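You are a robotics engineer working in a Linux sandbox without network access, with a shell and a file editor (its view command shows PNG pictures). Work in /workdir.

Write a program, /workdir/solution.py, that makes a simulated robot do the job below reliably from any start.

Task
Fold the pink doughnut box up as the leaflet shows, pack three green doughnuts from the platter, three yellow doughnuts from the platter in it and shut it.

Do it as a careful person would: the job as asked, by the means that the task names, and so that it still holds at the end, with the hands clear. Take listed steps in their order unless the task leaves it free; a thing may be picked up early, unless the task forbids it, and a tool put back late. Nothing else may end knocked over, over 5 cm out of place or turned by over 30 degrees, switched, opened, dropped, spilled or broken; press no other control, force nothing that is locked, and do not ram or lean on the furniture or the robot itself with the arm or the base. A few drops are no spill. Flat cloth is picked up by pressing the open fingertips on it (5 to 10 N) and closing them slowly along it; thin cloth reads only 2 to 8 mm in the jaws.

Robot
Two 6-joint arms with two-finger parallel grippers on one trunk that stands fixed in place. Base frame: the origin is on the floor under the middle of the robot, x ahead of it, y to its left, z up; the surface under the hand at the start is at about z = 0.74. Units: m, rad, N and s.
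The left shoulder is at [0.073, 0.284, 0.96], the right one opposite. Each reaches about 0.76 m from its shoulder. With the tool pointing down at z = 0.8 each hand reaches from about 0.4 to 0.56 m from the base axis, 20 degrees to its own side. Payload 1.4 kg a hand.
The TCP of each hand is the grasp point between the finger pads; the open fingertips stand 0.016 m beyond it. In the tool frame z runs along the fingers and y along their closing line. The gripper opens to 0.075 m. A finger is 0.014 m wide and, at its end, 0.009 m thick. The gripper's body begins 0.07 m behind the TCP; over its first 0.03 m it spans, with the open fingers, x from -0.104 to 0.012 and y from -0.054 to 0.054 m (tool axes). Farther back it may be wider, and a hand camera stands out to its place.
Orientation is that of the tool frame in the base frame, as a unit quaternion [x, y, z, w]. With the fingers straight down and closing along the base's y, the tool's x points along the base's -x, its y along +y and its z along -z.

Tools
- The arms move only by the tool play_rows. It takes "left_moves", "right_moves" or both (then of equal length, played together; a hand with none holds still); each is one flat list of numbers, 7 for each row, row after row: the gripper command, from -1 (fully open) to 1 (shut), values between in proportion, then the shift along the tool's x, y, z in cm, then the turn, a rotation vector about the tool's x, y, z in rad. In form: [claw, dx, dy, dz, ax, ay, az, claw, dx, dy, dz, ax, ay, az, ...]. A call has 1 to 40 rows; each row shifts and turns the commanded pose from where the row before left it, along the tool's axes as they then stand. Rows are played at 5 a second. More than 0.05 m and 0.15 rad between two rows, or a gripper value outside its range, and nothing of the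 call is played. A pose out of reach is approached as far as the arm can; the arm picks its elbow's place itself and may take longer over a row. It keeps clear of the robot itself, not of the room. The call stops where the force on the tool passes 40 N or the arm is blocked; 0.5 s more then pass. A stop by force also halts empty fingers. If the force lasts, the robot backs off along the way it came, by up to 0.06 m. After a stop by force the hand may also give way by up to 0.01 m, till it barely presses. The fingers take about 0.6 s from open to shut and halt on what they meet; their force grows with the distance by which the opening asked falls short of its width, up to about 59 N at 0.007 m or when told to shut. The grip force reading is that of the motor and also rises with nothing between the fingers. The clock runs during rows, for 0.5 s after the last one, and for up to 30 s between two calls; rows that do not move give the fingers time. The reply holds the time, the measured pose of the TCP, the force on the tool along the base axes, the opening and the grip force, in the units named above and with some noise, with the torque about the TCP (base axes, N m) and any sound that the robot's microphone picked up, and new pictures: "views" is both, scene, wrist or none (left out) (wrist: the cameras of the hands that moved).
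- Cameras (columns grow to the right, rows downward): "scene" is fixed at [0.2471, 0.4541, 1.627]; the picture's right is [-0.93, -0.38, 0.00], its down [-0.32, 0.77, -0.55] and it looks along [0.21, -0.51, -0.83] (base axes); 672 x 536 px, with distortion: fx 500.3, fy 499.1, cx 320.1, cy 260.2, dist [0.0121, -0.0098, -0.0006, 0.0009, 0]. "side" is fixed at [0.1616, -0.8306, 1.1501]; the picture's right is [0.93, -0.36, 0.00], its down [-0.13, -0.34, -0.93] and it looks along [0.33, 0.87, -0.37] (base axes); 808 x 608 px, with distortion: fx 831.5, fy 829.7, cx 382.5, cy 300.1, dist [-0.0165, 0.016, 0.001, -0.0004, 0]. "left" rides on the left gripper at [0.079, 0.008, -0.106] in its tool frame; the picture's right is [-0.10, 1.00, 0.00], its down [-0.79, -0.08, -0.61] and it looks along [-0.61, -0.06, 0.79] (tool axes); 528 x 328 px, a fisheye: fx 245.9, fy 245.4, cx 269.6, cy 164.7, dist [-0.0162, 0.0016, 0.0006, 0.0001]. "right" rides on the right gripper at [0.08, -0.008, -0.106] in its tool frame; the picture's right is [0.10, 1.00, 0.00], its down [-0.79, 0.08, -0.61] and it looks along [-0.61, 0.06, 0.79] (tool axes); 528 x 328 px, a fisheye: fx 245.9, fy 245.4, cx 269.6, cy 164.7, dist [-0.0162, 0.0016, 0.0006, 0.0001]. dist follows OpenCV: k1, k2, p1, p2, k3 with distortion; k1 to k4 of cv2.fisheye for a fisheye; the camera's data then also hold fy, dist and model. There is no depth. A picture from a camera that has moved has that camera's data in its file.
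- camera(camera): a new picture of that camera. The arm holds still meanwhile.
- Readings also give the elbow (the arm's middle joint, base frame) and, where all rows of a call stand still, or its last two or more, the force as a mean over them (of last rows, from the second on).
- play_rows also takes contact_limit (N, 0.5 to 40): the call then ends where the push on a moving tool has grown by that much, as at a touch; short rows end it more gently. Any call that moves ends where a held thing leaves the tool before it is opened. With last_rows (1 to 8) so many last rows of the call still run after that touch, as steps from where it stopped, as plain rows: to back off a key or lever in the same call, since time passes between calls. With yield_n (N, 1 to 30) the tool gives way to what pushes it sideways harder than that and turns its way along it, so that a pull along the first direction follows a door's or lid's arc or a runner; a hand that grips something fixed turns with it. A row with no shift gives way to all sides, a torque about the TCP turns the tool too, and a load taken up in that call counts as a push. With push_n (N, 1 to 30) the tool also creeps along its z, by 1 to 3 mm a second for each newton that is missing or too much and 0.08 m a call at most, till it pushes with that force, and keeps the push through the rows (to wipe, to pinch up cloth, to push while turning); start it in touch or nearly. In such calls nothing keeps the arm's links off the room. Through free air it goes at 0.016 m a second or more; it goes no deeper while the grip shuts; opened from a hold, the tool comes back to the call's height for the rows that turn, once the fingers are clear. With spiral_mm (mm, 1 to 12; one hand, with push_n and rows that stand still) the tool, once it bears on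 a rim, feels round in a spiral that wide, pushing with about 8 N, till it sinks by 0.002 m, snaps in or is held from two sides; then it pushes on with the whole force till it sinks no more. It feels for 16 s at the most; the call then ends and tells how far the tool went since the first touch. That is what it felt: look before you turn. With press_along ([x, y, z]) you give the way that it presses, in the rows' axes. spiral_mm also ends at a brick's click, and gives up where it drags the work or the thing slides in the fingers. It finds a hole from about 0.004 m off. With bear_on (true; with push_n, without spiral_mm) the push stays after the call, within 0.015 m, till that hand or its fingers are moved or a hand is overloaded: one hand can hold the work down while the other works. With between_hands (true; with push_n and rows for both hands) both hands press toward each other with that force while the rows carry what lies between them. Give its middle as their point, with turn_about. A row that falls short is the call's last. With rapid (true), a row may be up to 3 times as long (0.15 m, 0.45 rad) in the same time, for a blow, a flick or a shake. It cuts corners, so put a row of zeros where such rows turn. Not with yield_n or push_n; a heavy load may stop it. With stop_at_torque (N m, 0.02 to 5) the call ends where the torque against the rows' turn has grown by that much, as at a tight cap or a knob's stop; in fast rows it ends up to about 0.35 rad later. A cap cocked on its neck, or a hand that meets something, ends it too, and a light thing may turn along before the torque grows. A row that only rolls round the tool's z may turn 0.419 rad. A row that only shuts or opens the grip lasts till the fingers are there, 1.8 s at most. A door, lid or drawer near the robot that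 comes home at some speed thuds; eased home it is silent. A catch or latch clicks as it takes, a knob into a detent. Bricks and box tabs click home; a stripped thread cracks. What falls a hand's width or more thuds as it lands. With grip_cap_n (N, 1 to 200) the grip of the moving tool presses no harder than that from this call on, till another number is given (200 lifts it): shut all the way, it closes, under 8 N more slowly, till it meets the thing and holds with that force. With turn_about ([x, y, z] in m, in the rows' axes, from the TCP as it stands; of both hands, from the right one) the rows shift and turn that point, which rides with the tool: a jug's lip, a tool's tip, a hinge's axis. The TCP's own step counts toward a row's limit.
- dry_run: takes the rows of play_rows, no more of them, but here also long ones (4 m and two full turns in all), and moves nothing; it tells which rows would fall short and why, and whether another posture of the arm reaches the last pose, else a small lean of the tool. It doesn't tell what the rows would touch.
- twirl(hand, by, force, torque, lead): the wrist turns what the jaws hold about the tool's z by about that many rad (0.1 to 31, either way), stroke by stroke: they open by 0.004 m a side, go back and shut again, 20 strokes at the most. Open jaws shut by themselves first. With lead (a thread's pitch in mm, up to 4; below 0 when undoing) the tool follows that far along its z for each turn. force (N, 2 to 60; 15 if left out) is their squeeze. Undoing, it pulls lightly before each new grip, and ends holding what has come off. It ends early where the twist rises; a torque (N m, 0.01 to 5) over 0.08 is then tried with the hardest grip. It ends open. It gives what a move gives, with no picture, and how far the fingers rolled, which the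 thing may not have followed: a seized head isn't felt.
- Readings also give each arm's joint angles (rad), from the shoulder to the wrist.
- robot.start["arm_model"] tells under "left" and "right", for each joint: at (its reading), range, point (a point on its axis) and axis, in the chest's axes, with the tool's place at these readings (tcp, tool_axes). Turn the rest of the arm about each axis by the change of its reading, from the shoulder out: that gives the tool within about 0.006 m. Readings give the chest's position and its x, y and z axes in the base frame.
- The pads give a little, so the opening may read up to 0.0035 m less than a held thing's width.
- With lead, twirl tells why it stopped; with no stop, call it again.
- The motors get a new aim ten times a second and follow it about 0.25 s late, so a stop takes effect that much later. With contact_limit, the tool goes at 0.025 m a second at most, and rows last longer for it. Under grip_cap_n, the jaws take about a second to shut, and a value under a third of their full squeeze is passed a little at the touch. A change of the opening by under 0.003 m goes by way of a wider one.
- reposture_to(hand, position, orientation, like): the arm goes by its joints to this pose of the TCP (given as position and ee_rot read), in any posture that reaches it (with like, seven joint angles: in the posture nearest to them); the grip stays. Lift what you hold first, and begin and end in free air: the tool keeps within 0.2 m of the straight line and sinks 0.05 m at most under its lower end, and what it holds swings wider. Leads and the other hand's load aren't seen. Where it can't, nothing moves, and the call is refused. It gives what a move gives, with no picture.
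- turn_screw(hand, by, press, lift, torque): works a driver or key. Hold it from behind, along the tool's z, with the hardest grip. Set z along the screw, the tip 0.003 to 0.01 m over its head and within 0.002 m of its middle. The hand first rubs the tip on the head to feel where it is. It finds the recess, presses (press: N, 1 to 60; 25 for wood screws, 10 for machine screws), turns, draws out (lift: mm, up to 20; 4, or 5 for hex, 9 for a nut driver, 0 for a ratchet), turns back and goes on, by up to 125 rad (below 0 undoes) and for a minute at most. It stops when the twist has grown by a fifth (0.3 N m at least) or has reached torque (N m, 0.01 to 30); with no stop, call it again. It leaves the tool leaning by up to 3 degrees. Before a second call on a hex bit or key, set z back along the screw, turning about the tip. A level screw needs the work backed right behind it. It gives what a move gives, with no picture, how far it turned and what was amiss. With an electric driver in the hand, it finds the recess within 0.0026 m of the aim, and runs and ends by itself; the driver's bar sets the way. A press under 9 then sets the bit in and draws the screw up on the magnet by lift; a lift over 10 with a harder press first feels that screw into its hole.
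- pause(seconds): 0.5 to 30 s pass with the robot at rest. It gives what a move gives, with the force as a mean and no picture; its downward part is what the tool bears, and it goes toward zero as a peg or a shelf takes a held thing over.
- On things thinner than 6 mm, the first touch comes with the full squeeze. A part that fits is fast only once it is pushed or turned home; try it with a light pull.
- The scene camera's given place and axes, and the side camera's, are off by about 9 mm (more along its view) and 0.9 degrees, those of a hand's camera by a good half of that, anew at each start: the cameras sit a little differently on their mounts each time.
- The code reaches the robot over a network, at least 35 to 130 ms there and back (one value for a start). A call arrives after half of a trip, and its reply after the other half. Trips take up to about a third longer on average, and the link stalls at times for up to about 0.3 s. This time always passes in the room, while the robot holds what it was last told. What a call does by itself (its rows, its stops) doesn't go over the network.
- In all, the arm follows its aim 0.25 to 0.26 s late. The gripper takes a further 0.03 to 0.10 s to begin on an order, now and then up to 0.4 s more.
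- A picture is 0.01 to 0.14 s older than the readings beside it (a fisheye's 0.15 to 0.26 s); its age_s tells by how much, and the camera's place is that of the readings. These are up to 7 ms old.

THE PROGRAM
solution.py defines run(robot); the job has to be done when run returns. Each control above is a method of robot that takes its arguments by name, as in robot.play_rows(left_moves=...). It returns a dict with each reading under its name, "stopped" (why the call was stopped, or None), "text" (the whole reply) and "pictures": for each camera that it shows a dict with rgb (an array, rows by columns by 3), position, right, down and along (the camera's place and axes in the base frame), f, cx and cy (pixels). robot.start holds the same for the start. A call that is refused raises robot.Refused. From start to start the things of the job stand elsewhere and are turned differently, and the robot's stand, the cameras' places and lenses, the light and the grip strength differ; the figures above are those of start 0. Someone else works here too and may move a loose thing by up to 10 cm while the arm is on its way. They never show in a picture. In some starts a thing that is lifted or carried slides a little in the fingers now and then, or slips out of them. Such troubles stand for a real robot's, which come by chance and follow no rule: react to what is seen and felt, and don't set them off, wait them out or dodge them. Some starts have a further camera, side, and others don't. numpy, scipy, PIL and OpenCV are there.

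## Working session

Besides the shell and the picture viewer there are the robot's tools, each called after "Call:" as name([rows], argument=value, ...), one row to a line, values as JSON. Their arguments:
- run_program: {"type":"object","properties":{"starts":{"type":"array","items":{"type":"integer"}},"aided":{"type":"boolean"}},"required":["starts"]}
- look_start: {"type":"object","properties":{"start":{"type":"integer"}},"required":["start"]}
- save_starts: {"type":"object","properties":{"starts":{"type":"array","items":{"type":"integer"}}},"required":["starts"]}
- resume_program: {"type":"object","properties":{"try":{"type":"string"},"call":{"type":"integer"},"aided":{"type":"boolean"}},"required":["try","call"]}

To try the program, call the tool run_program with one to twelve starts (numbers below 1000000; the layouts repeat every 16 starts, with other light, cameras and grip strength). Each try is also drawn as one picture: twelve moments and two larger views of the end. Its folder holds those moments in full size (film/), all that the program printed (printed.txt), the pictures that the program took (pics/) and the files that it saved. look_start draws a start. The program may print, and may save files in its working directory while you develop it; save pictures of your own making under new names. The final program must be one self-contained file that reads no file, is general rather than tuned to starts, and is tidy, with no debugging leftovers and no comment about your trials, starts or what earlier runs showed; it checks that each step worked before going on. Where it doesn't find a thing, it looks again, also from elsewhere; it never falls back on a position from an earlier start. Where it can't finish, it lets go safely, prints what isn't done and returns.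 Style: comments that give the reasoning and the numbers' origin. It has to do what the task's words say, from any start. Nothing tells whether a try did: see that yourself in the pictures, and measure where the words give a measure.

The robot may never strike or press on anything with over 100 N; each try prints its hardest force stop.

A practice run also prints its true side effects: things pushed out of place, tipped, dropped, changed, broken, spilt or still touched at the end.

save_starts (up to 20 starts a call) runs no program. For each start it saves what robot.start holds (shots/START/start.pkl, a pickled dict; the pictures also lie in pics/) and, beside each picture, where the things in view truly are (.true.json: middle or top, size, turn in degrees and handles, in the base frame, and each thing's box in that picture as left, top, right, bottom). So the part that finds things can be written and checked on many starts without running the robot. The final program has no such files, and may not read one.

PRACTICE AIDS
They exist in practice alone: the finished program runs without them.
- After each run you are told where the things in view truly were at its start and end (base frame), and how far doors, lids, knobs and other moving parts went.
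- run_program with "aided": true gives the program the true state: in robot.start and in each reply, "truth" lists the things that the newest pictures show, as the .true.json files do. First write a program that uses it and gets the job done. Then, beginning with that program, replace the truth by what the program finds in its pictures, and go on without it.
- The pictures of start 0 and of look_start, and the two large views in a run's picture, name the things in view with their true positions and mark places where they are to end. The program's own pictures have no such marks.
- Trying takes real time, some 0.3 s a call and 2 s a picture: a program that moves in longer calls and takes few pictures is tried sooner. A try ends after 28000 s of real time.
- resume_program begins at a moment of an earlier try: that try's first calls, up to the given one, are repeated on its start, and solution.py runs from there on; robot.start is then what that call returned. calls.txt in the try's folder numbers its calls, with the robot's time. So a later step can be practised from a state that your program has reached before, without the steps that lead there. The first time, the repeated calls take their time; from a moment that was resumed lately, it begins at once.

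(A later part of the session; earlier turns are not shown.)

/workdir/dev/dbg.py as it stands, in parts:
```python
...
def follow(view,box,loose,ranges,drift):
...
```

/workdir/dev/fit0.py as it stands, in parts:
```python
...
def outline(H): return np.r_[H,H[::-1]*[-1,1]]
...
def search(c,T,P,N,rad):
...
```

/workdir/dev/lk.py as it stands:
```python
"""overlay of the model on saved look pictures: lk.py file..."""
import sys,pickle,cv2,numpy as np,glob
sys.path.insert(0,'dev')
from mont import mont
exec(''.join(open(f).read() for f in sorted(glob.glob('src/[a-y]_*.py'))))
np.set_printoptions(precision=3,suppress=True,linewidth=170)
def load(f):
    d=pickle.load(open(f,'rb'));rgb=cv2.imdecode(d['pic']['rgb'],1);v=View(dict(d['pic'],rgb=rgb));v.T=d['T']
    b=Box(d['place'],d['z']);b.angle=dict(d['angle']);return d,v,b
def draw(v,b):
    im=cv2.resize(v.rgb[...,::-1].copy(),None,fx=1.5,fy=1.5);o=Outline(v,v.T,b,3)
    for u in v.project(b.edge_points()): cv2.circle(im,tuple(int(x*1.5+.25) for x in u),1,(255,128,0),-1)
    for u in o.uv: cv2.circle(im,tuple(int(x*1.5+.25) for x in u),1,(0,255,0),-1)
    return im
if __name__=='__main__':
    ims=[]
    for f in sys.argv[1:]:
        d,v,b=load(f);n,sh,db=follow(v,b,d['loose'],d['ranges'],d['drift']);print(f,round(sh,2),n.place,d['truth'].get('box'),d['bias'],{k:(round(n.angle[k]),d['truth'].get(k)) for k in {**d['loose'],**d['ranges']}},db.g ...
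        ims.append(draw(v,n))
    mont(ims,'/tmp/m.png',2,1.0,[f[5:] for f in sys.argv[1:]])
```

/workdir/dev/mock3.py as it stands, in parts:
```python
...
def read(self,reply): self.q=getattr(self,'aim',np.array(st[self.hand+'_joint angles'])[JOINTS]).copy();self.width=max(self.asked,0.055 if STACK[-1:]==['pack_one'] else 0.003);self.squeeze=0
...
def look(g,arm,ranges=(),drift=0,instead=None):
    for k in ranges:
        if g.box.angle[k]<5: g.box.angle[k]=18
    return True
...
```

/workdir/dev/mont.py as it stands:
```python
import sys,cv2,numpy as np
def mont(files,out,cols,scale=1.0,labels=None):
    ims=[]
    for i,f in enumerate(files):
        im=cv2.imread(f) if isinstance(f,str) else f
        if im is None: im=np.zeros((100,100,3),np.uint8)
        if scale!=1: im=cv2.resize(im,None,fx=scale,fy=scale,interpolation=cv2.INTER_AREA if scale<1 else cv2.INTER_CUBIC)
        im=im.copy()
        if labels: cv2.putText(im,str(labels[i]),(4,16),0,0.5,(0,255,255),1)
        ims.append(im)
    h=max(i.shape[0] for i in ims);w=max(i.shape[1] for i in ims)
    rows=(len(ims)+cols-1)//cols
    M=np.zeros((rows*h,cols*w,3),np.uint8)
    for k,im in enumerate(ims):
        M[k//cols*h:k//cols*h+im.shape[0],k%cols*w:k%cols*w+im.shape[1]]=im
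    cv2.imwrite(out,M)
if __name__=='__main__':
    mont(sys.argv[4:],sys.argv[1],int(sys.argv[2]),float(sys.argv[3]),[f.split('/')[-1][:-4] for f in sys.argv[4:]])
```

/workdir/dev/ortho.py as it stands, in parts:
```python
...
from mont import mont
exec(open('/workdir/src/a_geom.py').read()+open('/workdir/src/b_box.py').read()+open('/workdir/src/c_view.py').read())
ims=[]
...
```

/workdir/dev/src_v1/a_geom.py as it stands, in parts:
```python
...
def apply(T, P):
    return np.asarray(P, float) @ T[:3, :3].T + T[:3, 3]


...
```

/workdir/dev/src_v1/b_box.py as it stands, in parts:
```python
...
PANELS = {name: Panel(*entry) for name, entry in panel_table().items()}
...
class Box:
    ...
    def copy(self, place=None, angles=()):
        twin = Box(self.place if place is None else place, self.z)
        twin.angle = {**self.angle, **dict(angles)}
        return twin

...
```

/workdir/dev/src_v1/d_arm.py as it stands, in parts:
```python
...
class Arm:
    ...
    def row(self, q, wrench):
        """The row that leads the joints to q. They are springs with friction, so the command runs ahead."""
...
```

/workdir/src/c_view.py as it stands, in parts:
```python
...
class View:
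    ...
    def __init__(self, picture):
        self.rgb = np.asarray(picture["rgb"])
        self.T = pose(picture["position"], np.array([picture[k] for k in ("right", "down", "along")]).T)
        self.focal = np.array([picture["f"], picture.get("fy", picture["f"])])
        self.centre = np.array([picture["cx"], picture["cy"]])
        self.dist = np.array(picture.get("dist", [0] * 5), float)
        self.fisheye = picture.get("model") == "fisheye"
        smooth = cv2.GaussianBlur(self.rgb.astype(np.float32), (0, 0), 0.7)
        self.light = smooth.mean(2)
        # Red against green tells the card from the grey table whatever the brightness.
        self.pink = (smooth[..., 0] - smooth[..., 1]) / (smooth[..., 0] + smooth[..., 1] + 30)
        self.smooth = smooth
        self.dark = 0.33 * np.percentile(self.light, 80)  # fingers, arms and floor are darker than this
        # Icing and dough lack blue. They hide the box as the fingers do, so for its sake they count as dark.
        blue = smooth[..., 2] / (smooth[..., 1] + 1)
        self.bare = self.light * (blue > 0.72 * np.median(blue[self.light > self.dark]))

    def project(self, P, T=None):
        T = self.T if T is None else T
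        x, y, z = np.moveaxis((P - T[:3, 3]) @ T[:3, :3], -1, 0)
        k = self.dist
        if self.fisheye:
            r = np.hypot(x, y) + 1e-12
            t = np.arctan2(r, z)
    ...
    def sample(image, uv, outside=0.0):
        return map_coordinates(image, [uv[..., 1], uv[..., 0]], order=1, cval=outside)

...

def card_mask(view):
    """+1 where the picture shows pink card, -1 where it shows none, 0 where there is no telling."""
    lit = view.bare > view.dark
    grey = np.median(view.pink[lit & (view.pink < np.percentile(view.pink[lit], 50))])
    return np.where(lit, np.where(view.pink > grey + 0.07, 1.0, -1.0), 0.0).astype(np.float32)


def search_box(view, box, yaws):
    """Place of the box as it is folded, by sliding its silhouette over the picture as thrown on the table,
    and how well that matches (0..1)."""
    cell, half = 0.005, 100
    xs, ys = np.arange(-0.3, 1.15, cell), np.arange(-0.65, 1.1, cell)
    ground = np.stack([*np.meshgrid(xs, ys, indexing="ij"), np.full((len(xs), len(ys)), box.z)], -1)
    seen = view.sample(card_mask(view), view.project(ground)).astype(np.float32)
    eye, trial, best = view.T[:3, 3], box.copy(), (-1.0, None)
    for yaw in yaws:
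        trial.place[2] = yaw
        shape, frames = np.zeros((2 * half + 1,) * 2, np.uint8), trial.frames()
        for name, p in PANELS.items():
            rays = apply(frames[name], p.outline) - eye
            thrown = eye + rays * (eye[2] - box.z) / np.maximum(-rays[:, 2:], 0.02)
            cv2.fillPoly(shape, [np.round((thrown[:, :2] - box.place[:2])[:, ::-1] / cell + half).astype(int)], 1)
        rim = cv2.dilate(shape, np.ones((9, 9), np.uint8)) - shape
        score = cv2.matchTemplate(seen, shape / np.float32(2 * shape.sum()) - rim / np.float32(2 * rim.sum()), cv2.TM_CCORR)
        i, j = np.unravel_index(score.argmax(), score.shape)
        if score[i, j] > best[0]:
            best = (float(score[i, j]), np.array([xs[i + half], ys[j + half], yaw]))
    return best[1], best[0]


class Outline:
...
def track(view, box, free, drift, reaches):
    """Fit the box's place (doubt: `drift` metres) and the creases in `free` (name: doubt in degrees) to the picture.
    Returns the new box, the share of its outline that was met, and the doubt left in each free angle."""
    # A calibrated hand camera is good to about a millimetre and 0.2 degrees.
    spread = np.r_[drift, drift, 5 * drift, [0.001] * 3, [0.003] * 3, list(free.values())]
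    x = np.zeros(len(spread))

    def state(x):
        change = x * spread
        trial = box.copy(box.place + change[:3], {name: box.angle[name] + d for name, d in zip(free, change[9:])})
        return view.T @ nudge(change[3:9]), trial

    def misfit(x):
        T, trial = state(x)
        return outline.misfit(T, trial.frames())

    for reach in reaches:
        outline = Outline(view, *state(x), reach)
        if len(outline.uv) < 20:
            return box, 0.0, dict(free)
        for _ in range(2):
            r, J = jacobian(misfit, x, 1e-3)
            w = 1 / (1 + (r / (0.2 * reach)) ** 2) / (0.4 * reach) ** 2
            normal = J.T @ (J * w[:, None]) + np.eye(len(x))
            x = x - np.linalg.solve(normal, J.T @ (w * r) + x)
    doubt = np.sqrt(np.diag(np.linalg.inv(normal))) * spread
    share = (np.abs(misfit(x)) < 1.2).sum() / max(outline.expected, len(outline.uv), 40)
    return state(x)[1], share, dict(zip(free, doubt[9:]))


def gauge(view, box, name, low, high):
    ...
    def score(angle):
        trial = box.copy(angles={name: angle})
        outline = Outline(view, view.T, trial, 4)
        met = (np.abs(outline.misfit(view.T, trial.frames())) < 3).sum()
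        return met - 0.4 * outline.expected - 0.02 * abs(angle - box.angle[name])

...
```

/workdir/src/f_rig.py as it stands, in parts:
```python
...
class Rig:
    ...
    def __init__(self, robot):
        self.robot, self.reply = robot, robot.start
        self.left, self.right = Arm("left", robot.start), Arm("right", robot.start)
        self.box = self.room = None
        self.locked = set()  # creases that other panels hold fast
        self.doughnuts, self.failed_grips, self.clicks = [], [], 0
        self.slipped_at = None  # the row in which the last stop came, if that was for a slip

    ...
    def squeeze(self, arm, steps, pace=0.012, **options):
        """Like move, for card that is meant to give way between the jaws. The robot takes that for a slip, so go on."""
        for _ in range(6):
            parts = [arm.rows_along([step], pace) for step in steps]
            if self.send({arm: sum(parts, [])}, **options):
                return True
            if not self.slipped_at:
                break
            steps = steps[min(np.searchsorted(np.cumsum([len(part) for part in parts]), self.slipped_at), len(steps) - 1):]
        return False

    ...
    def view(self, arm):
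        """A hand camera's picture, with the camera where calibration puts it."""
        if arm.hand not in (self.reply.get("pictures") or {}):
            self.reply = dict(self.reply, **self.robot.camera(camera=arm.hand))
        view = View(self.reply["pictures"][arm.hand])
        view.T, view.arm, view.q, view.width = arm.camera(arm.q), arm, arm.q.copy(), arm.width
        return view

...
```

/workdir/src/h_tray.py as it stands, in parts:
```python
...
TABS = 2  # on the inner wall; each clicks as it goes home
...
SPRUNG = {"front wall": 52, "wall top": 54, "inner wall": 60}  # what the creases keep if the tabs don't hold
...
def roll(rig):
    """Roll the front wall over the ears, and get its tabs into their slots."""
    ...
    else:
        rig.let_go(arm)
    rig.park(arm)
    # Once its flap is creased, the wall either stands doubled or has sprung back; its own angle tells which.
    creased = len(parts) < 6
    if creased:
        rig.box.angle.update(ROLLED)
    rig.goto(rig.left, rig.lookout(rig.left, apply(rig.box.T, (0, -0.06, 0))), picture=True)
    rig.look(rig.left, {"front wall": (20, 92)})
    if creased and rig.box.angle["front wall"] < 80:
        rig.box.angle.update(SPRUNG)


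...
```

```bash
cd /workdir; cut -c1-150 runs/098_start319/log.txt | head -40
```

```text
state [397,367,-270] {'fs': 81, 'ffe': 77, 'ns': 86, 'nfe': 83}
    look 83 0.85 fbe-24/-14
    look 86 0.76 off[-7,-5,-1] fbe-24/-14
  82 carry  at[364,191,-10] fs=81 ffe=77 fbe=-14 fw=0 fs=88
      f 87 play 11 0 L [ 2  1 -1] R [0 0 0] [366,307,850]
      f 88 play 14 0 L [ 0  4 15] R [1 0 0] [363,244,757]
      f 89 play 0 17 L [ 0  3 16] R [0 1 1] [363,244,757]
    look 89 0.76 off[-7,-4,9] nbe-3/-15
      f 90 play 0 32 L [-1  4 16] R [-2 -4  0] [363,244,757]
      f 91 play 0 8 L [ 0  4 16] R [-2 -3  0] [363,244,757]
      f 92 play 0 5 L [ 0  4 15] R [-1 -2  1] [363,244,757]
      f 93 play 0 4 L [ 0  4 15] R [ 1  4 10] [363,244,758]
      f 94 play 0 3 L [ 0  4 15] R [-1  1 12] [363,244,758]
      f 95 play 0 8 L [ 0  4 16] R [-2 -4  7] [363,244,758]
      f 96 play 0 4 L [-2  5 16] R [1 2 0] [363,244,758]
      f 97 play 13 0 L [ 0  0 -2] R [ 2  3 -1] [370,306,852]
  97 latch  at[364,191,0]
    gap 110 right 21 ['roll']
      f 111 repo 0 0 L [1 1 0] R [3 2 0] [372,307,854]
      f 112 play 0 14 L [ 0 -1 -1] R [ 1  1 -1] [372,306,854]
      f 113 play 19 0 L [-2  2 -1] R [ 0  1 -2] [364,120,894]
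    look 113 0.74 fw92/0 wt80/0 iw100/0
  86 roll  at[372,194,0]
    look 115 0.74 fw92/0 wt80/0 iw100/0
  114 seat  at[372,198,4]
    gap 117 right 17 []
      f 120 play 19 0 L [0 1 2] R [-1  1 -2] [372,313,848]
    look 120 0.63 nbe-3/-15
      f 121 play 15 0 L [ 0  4 16] R [-1  0 -1] [365,244,757]
      f 122 play 0 18 L [ 0  4 15] R [-2 -2  0] [365,244,757]
    look 122 0.66 fw94/0 wt79/0 iw100/0 nbe-3/-15
      f 123 play 0 18 L [-1  4 15] R [2 2 0] [365,244,757]
      f 124 play 0 8 L [ 0  3 14] R [-1  2 10] [365,244,757]
      f 125 play 0 8 L [-1  3 15] R [2 1 4] [365,244,757]
      f 126 play 0 4 L [-1  3 16] R [ 0 -1 -1] [365,244,757]
      f 127 play 13 0 L [ 1 -1  0] R [-1 -1  0] [373,307,853]
  127 latch  at[369,198,10]
      f 141 play 0 14 L [ 1 -1 -1] R [-2  2 -2] [375,308,854]
      f 142 play 19 0 L [-2  1  0] R [-1  0 -2] [368,125,895]
    look 142 0.71 fw92/0 wt80/0 iw100/0 dfw=8
```

```bash
cd /workdir; cat > dev/sil.py <<'E'
import sys,glob,pickle,time
sys.argv=sys.argv[:1]+sys.argv[1:]
src=open('dev/lk.py').read().split("if __name__")[0];exec(src)
def parts(view,box):
    card=card_mask(view)
    shape,frames=np.zeros(card.shape,np.uint8),box.frames()
    for name,p in PANELS.items():
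        rim=np.linspace(p.outline,np.roll(p.outline,-1,0),8,endpoint=False,axis=1).reshape(-1,3)
        cv2.fillPoly(shape,[np.round(view.project(apply(frames[name],rim))).astype(np.int32)],1)
    k=np.ones((11,11),np.uint8)
    inner,outer=cv2.erode(shape,k)>0,cv2.dilate(shape,k)>0
    pink=cv2.morphologyEx(np.uint8(card>0),cv2.MORPH_OPEN,np.ones((5,5),np.uint8))
    _,lab=cv2.connectedComponents(pink)
    own=np.isin(lab,np.unique(lab[inner&(pink>0)]))
    area=max((shape*(card!=0)).sum(),1)
    return (own&~outer).sum(),(inner&(card<0)).sum(),area
def job(f):
    d,v,b=load(f);t=d['truth']
    n,sh,db=follow(v,b,d['loose'],d['ranges'],d['drift'])
    e=np.linalg.norm((n.place-t['box']-d['bias'])[:2]) if 'box' in t else -1
    big=['near side','far side','front wall','back wall','lid']
    ae=max([abs(n.angle[k]-t[k]) for k in big if k in t],default=0)
    return f,sh,e,ae,*parts(v,n)
if __name__=='__main__':
    from multiprocessing import Pool
    fs=sorted(sum((glob.glob(f'runs/{r}/look*.pkl') for r in sys.argv[1:]),[]));print(len(fs))
    cv2.setNumThreads(1)
    with Pool(2) as p: R=p.map(job,fs,8)
    pickle.dump(R,open('/tmp/sil.pkl','wb'))
E
ls runs/09[67]_start*/look*.pkl | wc -l; time OMP_NUM_THREADS=1 OPENBLAS_NUM_THREADS=1 timeout 550 python3 dev/sil.py '097_start30[458]' '097_start31[0269]'
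```

```text
1311
578
real	6m41.159s
user	12m57.337s
sys	0m2.585s
```

```bash
cd /workdir; python3 - <<'E'
import pickle,numpy as np
R=pickle.load(open('/tmp/sil.pkl','rb'))
good=[r for r in R if 0<=r[2]<0.012 and r[3]<12];bad=[r for r in R if r[2]>=0.02 or r[3]>=25]
print(len(R),len(good),len(bad))
for nm,S in(('good',good),('bad',bad)):
    A=np.array([(r[1],r[4]/r[6],r[5]/r[6],(r[4]+r[5])/r[6]) for r in S])
    print(nm);print(np.percentile(A,[0,1,5,25,50,75,90,95,99,100],axis=0).round(3))
print('good with most stray')
for r in sorted(good,key=lambda r:-(r[4]+r[5])/r[6])[:22]: print(r[0][5:],f'{r[1]:.2f} {r[2]*1e3:.0f} {r[3]:.0f}',*r[4:],f'{(r[4]+r[5])/r[6]:.3f}')
print('bad with least stray')
for r in sorted(bad,key=lambda r:(r[4]+r[5])/r[6])[:30]: print(r[0][5:],f'{r[1]:.2f} {r[2]*1e3:.0f} {r[3]:.0f}',*r[4:],f'{(r[4]+r[5])/r[6]:.3f}')
E
```

```text
578 504 66
good
[[0.447 0.    0.    0.   ]
 [0.572 0.    0.    0.   ]
 [0.65  0.    0.    0.   ]
 [0.775 0.    0.001 0.001]
 [0.843 0.    0.005 0.005]
 [0.904 0.    0.013 0.014]
 [0.942 0.    0.024 0.025]
 [0.96  0.    0.032 0.034]
 [0.988 0.014 0.06  0.06 ]
 [1.    0.051 0.112 0.112]]
bad
[[0.473 0.    0.    0.   ]
 [0.474 0.    0.    0.   ]
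 [0.489 0.    0.    0.001]
 [0.582 0.01  0.001 0.034]
 [0.624 0.082 0.002 0.097]
 [0.744 0.118 0.008 0.119]
 [0.866 0.146 0.018 0.15 ]
 [0.945 0.167 0.019 0.168]
 [0.975 0.247 0.034 0.249]
 [0.977 0.28  0.043 0.283]]
good with most stray
097_start312/look137.pkl 0.75 3 1 0 4603 41194 0.112
097_start312/look104.pkl 0.91 2 1 0 5439 67227 0.081
097_start305/look286.pkl 0.59 6 1 0 2102 30328 0.069
097_start312/look024.pkl 0.91 1 1 0 4350 64601 0.067
097_start312/look349.pkl 0.67 4 1 0 1771 26872 0.066
097_start310/look032.pkl 0.91 1 0 0 4254 70485 0.060
097_start312/look017.pkl 0.88 2 0 0 3766 64283 0.059
097_start312/look084.pkl 0.94 4 1 0 3721 65522 0.057
097_start312/look030.pkl 0.76 2 4 0 4148 73402 0.057
097_start308/look281.pkl 0.71 2 1 407 3051 64127 0.054
097_start310/look022.pkl 0.84 1 0 0 3776 70405 0.054
097_start319/look100.pkl 0.68 5 3 1301 0 25729 0.051
097_start312/look046.pkl 0.89 2 1 0 3355 66698 0.050
097_start316/look257.pkl 0.70 10 1 0 2134 42930 0.050
097_start310/look056.pkl 0.81 1 1 0 3360 68719 0.049
097_start304/look254.pkl 0.59 4 0 0 2785 62140 0.045
097_start308/look184.pkl 0.73 4 0 0 2094 49628 0.042
097_start319/look318.pkl 0.78 10 7 1046 0 24966 0.042
097_start312/look023.pkl 0.67 2 2 0 3010 72387 0.042
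097_start316/look169.pkl 0.87 2 0 0 2025 50204 0.040
097_start304/look023.pkl 0.90 5 0 0 2561 64999 0.039
097_start312/look146.pkl 0.81 2 2 0 1949 51333 0.038
bad with least stray
097_start319/look132.pkl 0.72 2 49 0 12 38353 0.000
097_start319/look242.pkl 0.75 12 49 0 22 38709 0.001
097_start319/look279.pkl 0.78 4 50 13 24 38442 0.001
097_start319/look350.pkl 0.80 17 50 0 41 39010 0.001
097_start319/look282.pkl 0.80 15 49 0 45 39465 0.001
097_start319/look245.pkl 0.82 12 49 0 57 38089 0.001
097_start319/look200.pkl 0.91 2 47 0 55 35474 0.002
097_start319/look273.pkl 0.96 1 47 0 53 33397 0.002
097_start319/look135.pkl 0.85 13 48 0 63 38717 0.002
097_start319/look359.pkl 0.58 19 46 27 15 21484 0.002
097_start319/look209.pkl 0.72 4 51 0 78 39123 0.002
097_start319/look353.pkl 0.98 14 49 0 80 36058 0.002
097_start319/look206.pkl 0.72 6 51 126 14 38247 0.004
097_start319/look390.pkl 0.58 23 49 10 139 26263 0.006
097_start310/look122.pkl 0.57 25 70 0 824 42965 0.019
097_start319/look137.pkl 0.87 4 45 1156 37 48313 0.025
097_start319/look411.pkl 0.69 58 81 46 997 33772 0.031
097_start319/look140.pkl 0.50 15 46 1110 0 25258 0.044
097_start319/look389.pkl 0.47 14 51 1102 0 24338 0.045
097_start319/look414.pkl 0.53 45 78 134 1225 28318 0.048
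097_start319/look358.pkl 0.48 15 47 1213 0 25257 0.048
097_start319/look212.pkl 0.52 15 51 1202 0 24802 0.048
097_start319/look248.pkl 0.51 13 50 1245 0 24769 0.050
097_start319/look285.pkl 0.52 13 50 1256 0 24576 0.051
097_start319/look136.pkl 0.71 44 9 1886 388 40551 0.056
097_start319/look354.pkl 0.70 43 8 1851 488 40081 0.058
097_start310/look147.pkl 0.61 47 72 3776 791 47991 0.095
097_start310/look152.pkl 0.60 47 71 3913 308 44264 0.095
097_start310/look146.pkl 0.60 47 71 3867 319 43874 0.095
097_start319/look355.pkl 0.86 4 47 4565 79 48607 0.096
```

```bash
cd /workdir; python3 dev/lk.py runs/097_start319/look200.pkl runs/097_start319/look273.pkl runs/097_start319/look097.pkl runs/097_start319/look100.pkl | cut -c1-220
```

```text
runs/097_start319/look200.pkl 0.91 [ 0.371  0.165 -0.009] [ 0.37   0.157 -0.035] [-0.     0.009  0.026] {'front wall': (99, 52.0), 'wall top': (80, 33.8), 'inner wall': (100, 71.1), 'far side': (91, 89.3), 'far front ear
runs/097_start319/look273.pkl 0.96 [ 0.363  0.172 -0.005] [ 0.365  0.163 -0.017] [-0.     0.009  0.026] {'front wall': (99, 52.0), 'wall top': (80, 33.7), 'inner wall': (100, 71.1), 'far side': (91, 89.3), 'far front ear
runs/097_start319/look097.pkl 0.86 [ 0.369  0.183 -0.   ] [ 0.37   0.176 -0.017] [-0.     0.009  0.026] {'front wall': (68, 50.1), 'wall top': (81, 50.7), 'inner wall': (100, 24.2), 'far side': (90, 89.3), 'far front ear
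runs/097_start319/look100.pkl 0.68 [0.366 0.182 0.012] [ 0.37   0.176 -0.017] [-0.     0.009  0.026] {'front wall': (50, 49.9), 'wall top': (54, 50.6), 'inner wall': (60, 24.2), 'far side': (92, 89.3), 'far front ear': (
```

View /tmp/m.png

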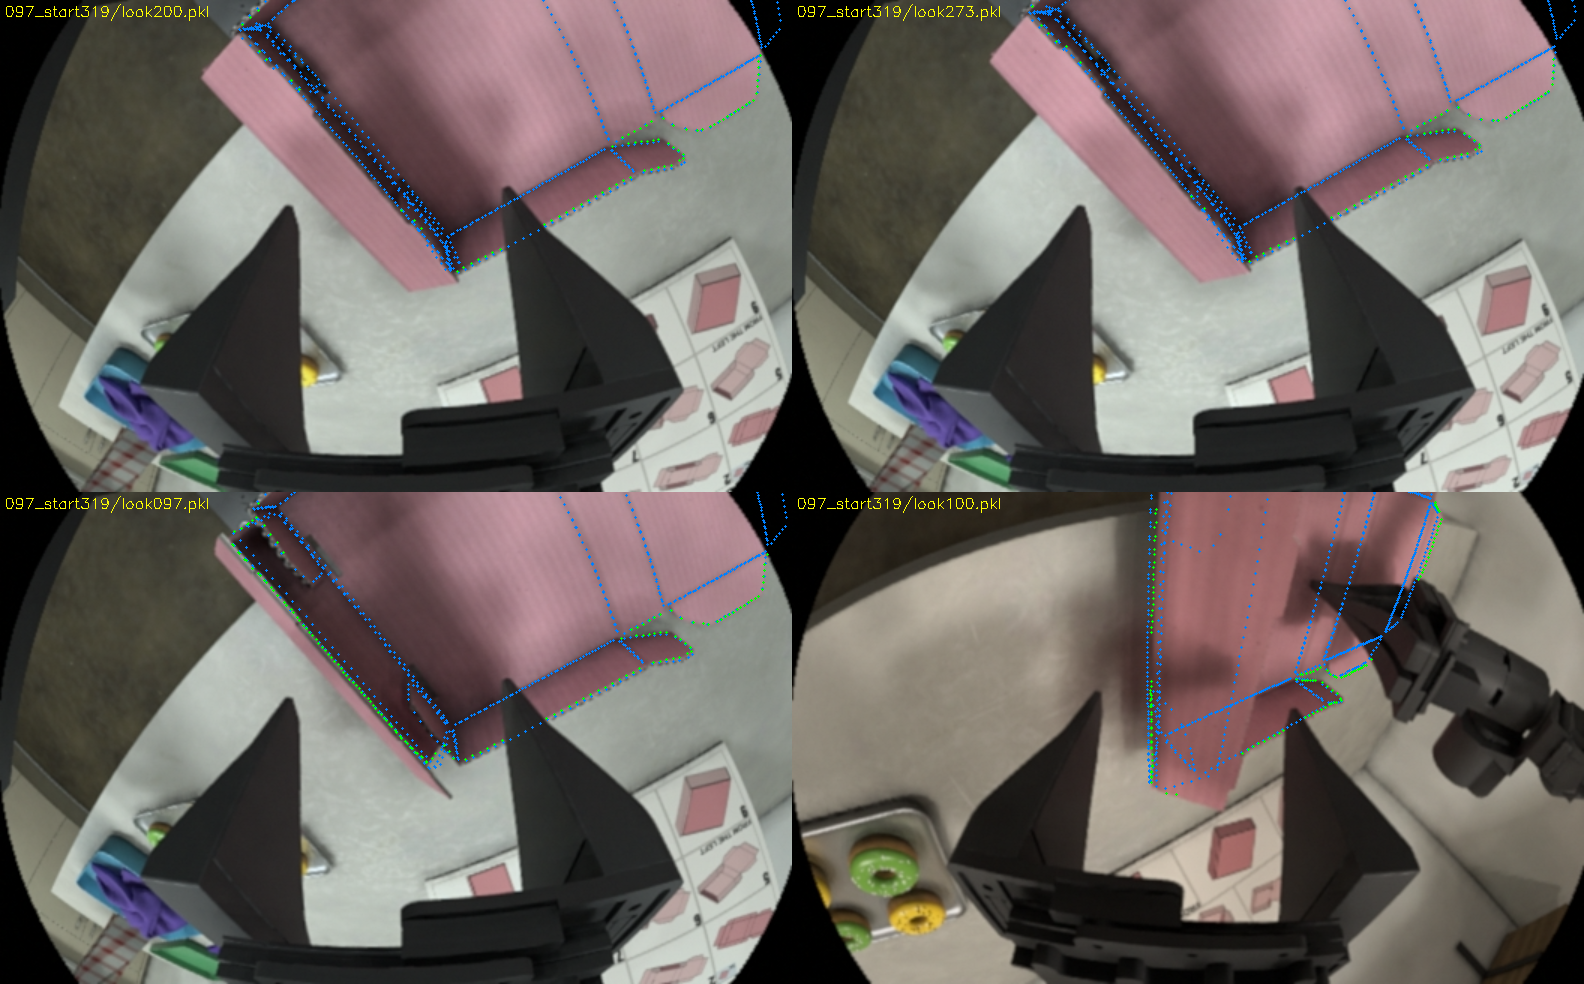

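```bash
cd /workdir; python3 - <<'E'
import sys
sys.path.insert(0,'dev'); from sub import *
p='src/c_view.py'
sub(p,'''        self.bare = self.light * (blue > 0.72 * np.median(blue[self.light > self.dark]))
''','''        self.bare = self.light * (blue > 0.72 * np.median(blue[self.light > self.dark]))
        # +1 where the picture shows pink card, -1 where it shows none, 0 where there is no telling.
        lit = self.bare > self.dark
        self.card = np.float32(lit * np.where(self.pink > np.percentile(self.pink[lit], 25) + 0.07, 1, -1))
        # Patches of card, numbered from 1. A cut edge and its shadow, some 10 pixels wide, don't part them.
        solid = cv2.morphologyEx(np.uint8(self.card > 0), cv2.MORPH_OPEN, np.ones((5, 5), np.uint8))
        self.patches = solid * cv2.connectedComponents(cv2.dilate(solid, np.ones((13, 13), np.uint8)))[1]
''')
sub(p,'''def card_mask(view):
    """+1 where the picture shows pink card, -1 where it shows none, 0 where there is no telling."""
    lit = view.bare > view.dark
    grey = np.median(view.pink[lit & (view.pink < np.percentile(view.pink[lit], 50))])
    return np.where(lit, np.where(view.pink > grey + 0.07, 1.0, -1.0), 0.0).astype(np.float32)
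''','''def spill(view, box):
    """Card that hangs together with the box but shows outside its silhouette, as a share of that silhouette.
    Edges alone may fit a wrong model: a flat flap's end passes for a wall's top if the box has slid by that much."""
    shape, frames = np.zeros(view.card.shape, np.uint8), box.frames()
    for name, p in PANELS.items():
        rim = np.linspace(p.outline, np.roll(p.outline, -1, 0), 8, endpoint=False, axis=1).reshape(-1, 3)
        cv2.fillPoly(shape, [np.round(view.project(apply(frames[name], rim))).astype(np.int32)], 1)
    own = np.bincount(view.patches[shape > 0], minlength=view.patches.max() + 1) > 200
    outside = view.patches[cv2.dilate(shape, np.ones((11, 11), np.uint8)) == 0]
    return own[outside[outside > 0]].sum() / max(np.count_nonzero(shape * view.card), 1)
''')
sub(p,"view.sample(card_mask(view), view.project(ground))","view.sample(view.card, view.project(ground))")
sub(p,"    Returns the new box, the share of its outline that was met, and the doubt left in each free angle.",
      "    Returns the new box, the share of its outline that was met (less a fine for spill), and the doubt left in each free angle.")
sub(p,"    return state(x)[1], share, dict(zip(free, doubt[9:]))","    return state(x)[1], share - 3 * spill(view, state(x)[1]), dict(zip(free, doubt[9:]))")
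sub(p,"        return met - 0.4 * outline.expected - 0.02 * abs(angle - box.angle[name])","        return met - 0.4 * outline.expected - 200 * spill(view, trial) - 0.02 * abs(angle - box.angle[name])")
p='src/f_rig.py'
sub(p,"        self.slipped_at = None  # the row in which the last stop came, if that was for a slip","        self.halted_at = None  # the row in which the last stop came, if the moving hand itself had met nothing")
sub(p,'''                row = re.search(r"row (\\d+).*left the tool", text)
                self.slipped_at = row and first + int(row.group(1))
''','''                row = re.search(r"row (\\d+) \\((\\w+) hand\\)", text)
                harmless = row and ("left the tool" in text or getattr(self, row.group(2)) in pressing)
                self.halted_at = first + int(row.group(1)) if harmless else None
''')
sub(p,'''        """Like move, for card that is meant to give way between the jaws. The robot takes that for a slip, so go on."""''',
'''        """Like move, for card that is meant to give way between the jaws. The robot takes that for a slip,
        and the jolt may startle the hand that holds the box down: go on after either stop."""''')
sub(p,"            if not self.slipped_at:","            if not self.halted_at:")
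sub(p,"for part in parts]), self.slipped_at)","for part in parts]), self.halted_at)")
p='src/h_tray.py'
sub(p,'''    rig.look(rig.left, {"front wall": (20, 92)})
''','''    rig.look(rig.left, {"front wall": (20, 92)}, instead=SPRUNG if creased and rig.clicks < TABS else None)
''')
E
grep -n "card_mask\|slipped_at" src/* dev/dbg.py dev/mock3.py; grep -h "stopped in row" runs/097_start*/log.txt | sed 's/TXT [0-9]*//; s/row [0-9]*/row N/' | sort | uniq -c; cat src/i_pack.py
```

```text
      7    stopped in row N (left hand): the force on the tool passed its li
      2    stopped in row N (left hand): the held thing left the tool; the 
      7    stopped in row N (left hand): the held thing left the tool; the c
      9    stopped in row N (right hand): the force on the tool passed its l
      2    stopped in row N (right hand): the held thing left the tool; the
     56    stopped in row N (right hand): the held thing left the tool; the 


# ----------------------------------------------------------------------------- packing
# Two rows of three, clear of the wings and the flap that come down along the walls. The corners come first:
# they are the hardest to get the fingers into.

SLOTS = [(0.065, 0.035), (-0.065, 0.035), (0.065, -0.031), (-0.065, -0.031), (0, 0.035), (0, -0.031)]
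WANTED = {"green": 3, "yellow": 3}
GRIP = (0, 0, 0.009)  # of the tool, at a doughnut's middle: the pads then hold it at its widest


def over_doughnut(place, R, lift, width=None):
    return Step(placed(place + lift * UP, R, GRIP), width)


def packed(rig):
    """The doughnuts that lie inside the walls."""
    return [d for d in rig.doughnuts if (np.abs(apply(inv(rig.box.T), d.place)[:2]) < (0.109, 0.075)).all()]


def missing(among):
    return {colour: count - sum(d.colour == colour for d in among) for colour, count in WANTED.items()}


def survey(rig):
    """Look for the doughnuts to the right of the box, and farther afield till all are found."""
    def attempt(k):
        arm, x, y = spots[k]
        rig.park(rig.left if arm is rig.right else rig.right)
        rig.goto(arm, rig.lookout(arm, np.array([x, y, 0]), 60 if arm is rig.right else -60, 0.21), picture=True)
        rig.see_doughnuts(rig.view(arm))

    x, y = rig.box.place[:2]
    u, v = (x - 0.02, y - 0.34) if rig.room.platter is None else rig.room.platter[:2, 3]
    spots = [(rig.right, u, v + shift) for shift in (-0.06, 0.05, 0.16, -0.17)] + [(rig.left, x, y + shift) for shift in (0, -0.1, 0.1)]
    until(lambda: max(missing(rig.doughnuts).values()) <= 0, attempt, len(spots), "not all doughnuts were found")


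def holds(rig, arm, place, width, pitch, others):
    """The best way to stand round a doughnut at that place with the hand so pitched: (clearance, orientation) or None."""
    hand, ways = hand_points(width), []
    for yaw in range(-180, 180, 15):
        T = placed(place, hand_down(yaw, pitch, yaw), GRIP)
        # The robot keeps the wrist, 0.16 m behind the fingers, 0.225 m or more before its body's axis.
        if apply(T, (0, 0, -0.16))[0] > 0.225 and all(gap(T, other) > 0.05 for other in rig.failed_grips):
            points = apply(T, hand)
            # A finger on the other side of the rim would grip the platter too.
            rim = rig.room.inside_rim(points[points[:, 2] < place[2] + 0.004]) * np.sign(rig.room.inside_rim(place))
            gaps = [rig.box.clearance(points[points[:, 2] > place[2]]).min(), rim.min()]
            ways.append((min(gaps + [d.clearance(points).min() for d in others]), T[:3, :3]))
    for clearance, R in sorted(ways, key=lambda way: -way[0])[:14]:
        if arm.margin([over_doughnut(place, R, lift) for lift in (0, 0.075)]) > 0.04:
            return clearance, R
    return None


def free_slot(rig, others):
    """The first slot that is not taken, shifted a little away from doughnuts that crowd it."""
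    grid = np.stack(np.meshgrid(np.linspace(-0.07, 0.07, 71), np.linspace(-0.034, 0.042, 39), [MIDDLE]), -1).reshape(-1, 3)
    room = np.min([np.linalg.norm(apply(rig.box.T, grid) - d.place, axis=1) for d in others] + [np.ones(len(grid))], axis=0)
    for allowed in (0.012, 1):
        for slot in SLOTS:
            off = np.linalg.norm(grid[:, :2] - slot, axis=1) + 10 * np.maximum(0, 0.06 - room)
            if off.min() < allowed and room[off.argmin()] > 0.055:
                return grid[off.argmin()]
    return None


def plan_move(rig):
    """Which arm takes which doughnut to which slot, with what pitch and orientation of the hand at its place."""
    inside = packed(rig)
    lacking = missing(inside)
    loose = [d for d in rig.doughnuts if d not in inside and lacking[d.colour] > 0]
    slot = free_slot(rig, inside)
    if slot is None:
        # One lies across two slots: put that right first.
        loose = [max(inside, key=lambda d: np.linalg.norm(apply(inv(rig.box.T), d.place)[:2] - SLOTS, axis=1).min())]
        slot = free_slot(rig, [d for d in inside if d not in loose])
        if slot is None:
            raise Failed("the doughnuts in the box leave no room")
    # The colours go in as they are listed, and of each the doughnut that is hardest for the right arm to reach goes first.
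    due = next((colour for colour, count in lacking.items() if count > 0), None)
    loose.sort(key=lambda d: (d.colour != due, -np.linalg.norm(d.place - rig.right.points[0])))
    plans = []
    for arm in (rig.right, rig.left):
        # The hand must lean alike at both ends, or the doughnut would be set down askew.
        for pitch in (0, 10, 20, 30):
            there = holds(rig, arm, apply(rig.box.T, slot), 0.064, pitch, [d for d in inside if d not in loose])
            for d in loose if there else ():
                here = holds(rig, arm, d.place, 0.07, pitch, [other for other in rig.doughnuts if other is not d])
                if here:
                    worth = min(here[0], there[0], 0.004) - pitch * 1e-5 - 0.007 * (d.colour != due)
                    plans.append((worth, arm, d, slot, pitch, here[1]))
                    if here[0] > 0.002:
                        break
        # The left arm is calibrated less well over the platter, so it only stands in.
        if plans and max(plan[0] for plan in plans) > -0.012:
            break
    if not plans:
        raise Failed("a doughnut is out of reach")
    return max(plans, key=lambda plan: plan[0])[1:]


def pick_up(rig, arm, doughnut, R):
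    """Returns the place it was taken from, or None."""
    rig.goto(arm, over_doughnut(doughnut.place, R, 0.075, 0.07), picture=True)
    rig.see_doughnuts(rig.view(arm))
    near = [d for d in rig.doughnuts if d.colour == doughnut.colour and np.linalg.norm(d.place - doughnut.place) < 0.015]
    if not near:
        raise Again
    place = near[0].place
    done = rig.move(arm, [over_doughnut(place, R, 0.03)], pace=0.02) and rig.move(arm, [over_doughnut(place, R, 0)], pace=0.008, rest=1)
    # 6 N hold it without denting it.
    if done and rig.move(arm, [over_doughnut(place, R, 0, 0)], rest=6, grip_cap_n=6) and arm.holds_doughnut():
        rig.doughnuts.remove(near[0])
        rig.move(arm, [over_doughnut(place, R, 0.075)], pace=0.02)
        return place
    rig.failed_grips.append(over_doughnut(place, R, 0).T)
    return None


def over_slot(rig, arm, slot, pitch):
    """Carry the doughnut over its slot, wherever the box now is. Returns place and orientation, or None."""
    for _ in range(3):
        way = holds(rig, arm, apply(rig.box.T, slot), 0.064, pitch, packed(rig))
        if way is None or not arm.holds_doughnut():
            break
        with suppress(Again):
            rig.approach(arm, over_doughnut(apply(rig.box.T, slot), way[1], 0.075, 0))
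            return apply(rig.box.T, slot), way[1]
    return None


def pack_one(rig):
    arm, doughnut, slot, pitch, R = plan_move(rig)
    rig.park(rig.left if arm is rig.right else rig.right)
    origin = pick_up(rig, arm, doughnut, R)
    if origin is not None:
        goal = over_slot(rig, arm, slot, pitch)
        if goal is None and arm.holds_doughnut():
            goal = origin, R
            rig.goto(arm, over_doughnut(*goal, 0.075, 0))
        if arm.holds_doughnut() and rig.move(arm, [over_doughnut(*goal, 0.06), over_doughnut(*goal, 0.025)]):
            rig.move(arm, [over_doughnut(*goal, -0.001)], pace=0.006, rest=1)
    T = arm.pose()
    rig.move(arm, [Step(T, 0.064)], rest=3, grip_cap_n=200)
    rig.move(arm, [Step(pose((0, 0, max(0.0, rig.box.z + 0.1 - T[2, 3]))) @ T)], pace=0.015, picture=True)
    rig.see_doughnuts(rig.view(arm))


def pack(rig):
    def attempt(_):
        station = stations(rig.room)["packing"]
        if gap(rig.box.T, on_table(*station, rig.box.z)) > (0.05 if packed(rig) else 0.015):
            rig.park(rig.right)
            carry(rig, station)
        survey(rig)
        if not done():
            pack_one(rig)

    def done():
        return max(missing(packed(rig)).values()) <= 0

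    until(done, attempt, 20, "not all doughnuts are in the box")
```

```bash
cd /workdir; cat > dev/sil2.py <<'E'
import sys,glob,pickle,time
src=open('dev/lk.py').read().split("if __name__")[0];exec(src)
def job(f):
    d,v,b=load(f);t=d['truth'];t0=time.process_time()
    n,sh,db=follow(v,b,d['loose'],d['ranges'],d['drift'])
    e=np.linalg.norm((n.place-t['box']-d['bias'])[:2]) if 'box' in t else -1
    big=['near side','far side','front wall','back wall','lid']+list(d['ranges'])
    ae=max([abs(n.angle[k]-t[k]) for k in big if k in t],default=0)
    return f,sh,e,ae,spill(v,n),time.process_time()-t0,list(d['ranges'])
if __name__=='__main__':
    from multiprocessing import Pool
    R=pickle.load(open('/tmp/sil.pkl','rb'));old={r[0]:r for r in R}
    good=[r[0] for r in R if 0<=r[2]<0.012 and r[3]<12]
    fs=[f'runs/097_start310/look{k:03d}.pkl' for k in(89,91,122,123)]+[f'runs/097_start319/look{k:03d}.pkl' for k in(97,125,126,166,167,200,273)]+[f for f in good if '319' not in f][::4]
    cv2.setNumThreads(1)
    with Pool(2) as p: N=p.map(job,fs,2)
    for k,r in enumerate(N):
        o=old[r[0]]
        if k<11 or o[1]-r[1]>0.05 or abs(o[2]-r[2])>0.003 or r[3]>8: print(r[0][5:],f'old {o[1]:.2f} {o[2]*1e3:.0f} {o[3]:.0f} new {r[1]:.2f} {r[2]*1e3:.0f} {r[3]:.0f} sp{r[4]:.3f} {r[5]:.1f}s',r[6])
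    print(len(N),np.mean([r[5] for r in N]))
E
time OMP_NUM_THREADS=1 OPENBLAS_NUM_THREADS=1 timeout 550 python3 dev/sil2.py
```

```text
097_start310/look089.pkl old 0.63 48 71 new 0.36 48 71 sp0.091 4.4s ['far side']
097_start310/look091.pkl old 0.64 47 71 new 0.39 47 71 sp0.082 1.6s []
097_start310/look122.pkl old 0.57 25 70 new 0.57 25 70 sp0.000 1.4s []
097_start310/look123.pkl old 0.54 42 72 new 0.29 42 72 sp0.085 1.2s []
097_start319/look097.pkl old 0.86 2 18 new 0.90 2 17 sp0.002 2.8s ['front wall']
097_start319/look125.pkl old 0.56 4 38 new 0.19 4 38 sp0.123 4.2s ['front wall']
097_start319/look126.pkl old 0.77 2 46 new 0.73 3 23 sp0.007 2.5s ['front wall']
097_start319/look166.pkl old 0.47 3 38 new 0.14 3 36 sp0.112 4.1s ['front wall']
097_start319/look167.pkl old 0.48 1 45 new 0.24 2 14 sp0.055 3.7s ['front wall']
097_start319/look200.pkl old 0.91 2 47 new 0.17 4 38 sp0.112 4.3s ['front wall']
097_start319/look273.pkl old 0.96 1 47 new 0.36 1 47 sp0.201 3.8s ['front wall']
097_start305/look026.pkl old 0.86 1 0 new 0.76 1 0 sp0.032 1.1s ['near side']
097_start305/look172.pkl old 0.86 1 1 new 0.81 1 1 sp0.017 0.6s []
097_start305/look233.pkl old 0.75 5 1 new 0.68 5 1 sp0.024 1.5s []
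097_start305/look311.pkl old 0.81 5 1 new 0.61 5 1 sp0.066 1.5s []
097_start308/look024.pkl old 0.90 5 1 new 0.83 5 1 sp0.025 0.5s []
097_start308/look218.pkl old 0.61 6 1 new 0.61 6 18 sp0.000 2.5s ['lid flap']
097_start312/look153.pkl old 0.84 10 11 new 0.84 10 11 sp0.000 0.7s []
097_start316/look029.pkl old 0.90 2 1 new 0.82 1 1 sp0.026 2.3s ['near side']
097_start316/look114.pkl old 0.85 3 1 new 0.65 3 1 sp0.067 1.4s []
127 1.6682452962598417
real	1m50.316s
user	3m34.672s
sys	0m0.708s
```

```bash
cd /workdir; cat > /tmp/b.py <<'E'
src=open('dev/lk.py').read().split("if __name__")[0];exec(src)
ims=[]
d,v,b=load('runs/097_start310/look089.pkl');print(b.place,{k:round(a) for k,a in b.angle.items() if a},d['truth']['box']+d['bias'],d['loose'],d['drift'])
pl,sc=search_box(v,b,b.place[2]+np.radians(np.arange(-48,49,4)));print(pl,sc)
n,sh,_=track(v,b.copy(d['truth']['box']+d['bias']),d['loose'],0.015,(7,5,4,3));print(n.place,sh);ims.append(draw(v,n))
for f in ['097_start310/look089','097_start305/look311','097_start316/look114','097_start308/look218','097_start305/look026']:
    d,v,b=load(f'runs/{f}.pkl');n,sh,db=follow(v,b,d['loose'],d['ranges'],d['drift']);im=draw(v,n)
    m=cv2.resize(np.uint8(v.patches>0),im.shape[1::-1])>0;im[m]=im[m]*0.7+np.array([0,0,76]);ims.append(im);print(f,sh,db,{k:(n.angle[k],d['truth'].get(k)) for k in d['ranges']})
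mont(ims,'/tmp/m.png',2,0.9,list('abcdef'))
E
python3 /tmp/b.py | cut -c1-330; grep -n "look 218" -A3 runs/097_start308/log.txt
```

```text
[ 0.391  0.279 -0.014] {'far side': 13, 'near side': 91, 'near front ear': -14, 'near back ear': -10} [ 0.343  0.284 -0.033] {'far side': 4, 'near side': 8, 'near front ear': 8, 'near back ear': 8} 0.015
[0.34  0.255 0.823] 0.3914949893951416
[ 0.344  0.282 -0.041] 0.680672268907563
097_start310/look089 0.36054262607495513 {'far side': np.float64(1.0408951222884593), 'near side': np.float64(1.792517024747664), 'near front ear': np.float64(3.3517840615981815), 'near back ear': np.float64(2.429043391536378)} {'far side': (np.float64(87.03205593697916), 16.1)}
097_start305/look311 0.6132344402165115 {'back wall': np.float64(0.5104291611573506), 'lid flap': np.float64(2.722622034226238), 'far wing': np.float64(1.2636493719079886), 'far back ear': np.float64(5.818988827385461), 'near wing': np.float64(1.068738793905214), 'near back ear': np.float64(7.859314800713794)} {}
097_start316/look114 0.6489863980053556 {'far back ear': np.float64(1.0111100793867598), 'near back ear': np.float64(8.0)} {}
097_start308/look218 0.6071428571428571 {'lid flap': np.float64(3.02485493404102), 'far wing': np.float64(2.4996735176561704), 'far back ear': np.float64(8.0), 'near wing': np.float64(0.6317444390988503), 'near back ear': np.float64(1.6257231947690898)} {'lid flap': (np.float64(6.822791811323265), 25.3)}
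097_start305/look026 0.7608897154662736 {'near side': np.float64(3.1653282664838556)} {'near side': (np.float64(0.607800199461744), 0.2)}
71:    look 218 0.61 lf7/25 nbe92/83 dlf=3
72-  211 pinch lf>7 at[381,241,8] lf=25
73-    look 219 0.72 lf10/25 nbe92/83
74-    look 225 0.62 lf17/28 nbe91/83 dlf=4
```

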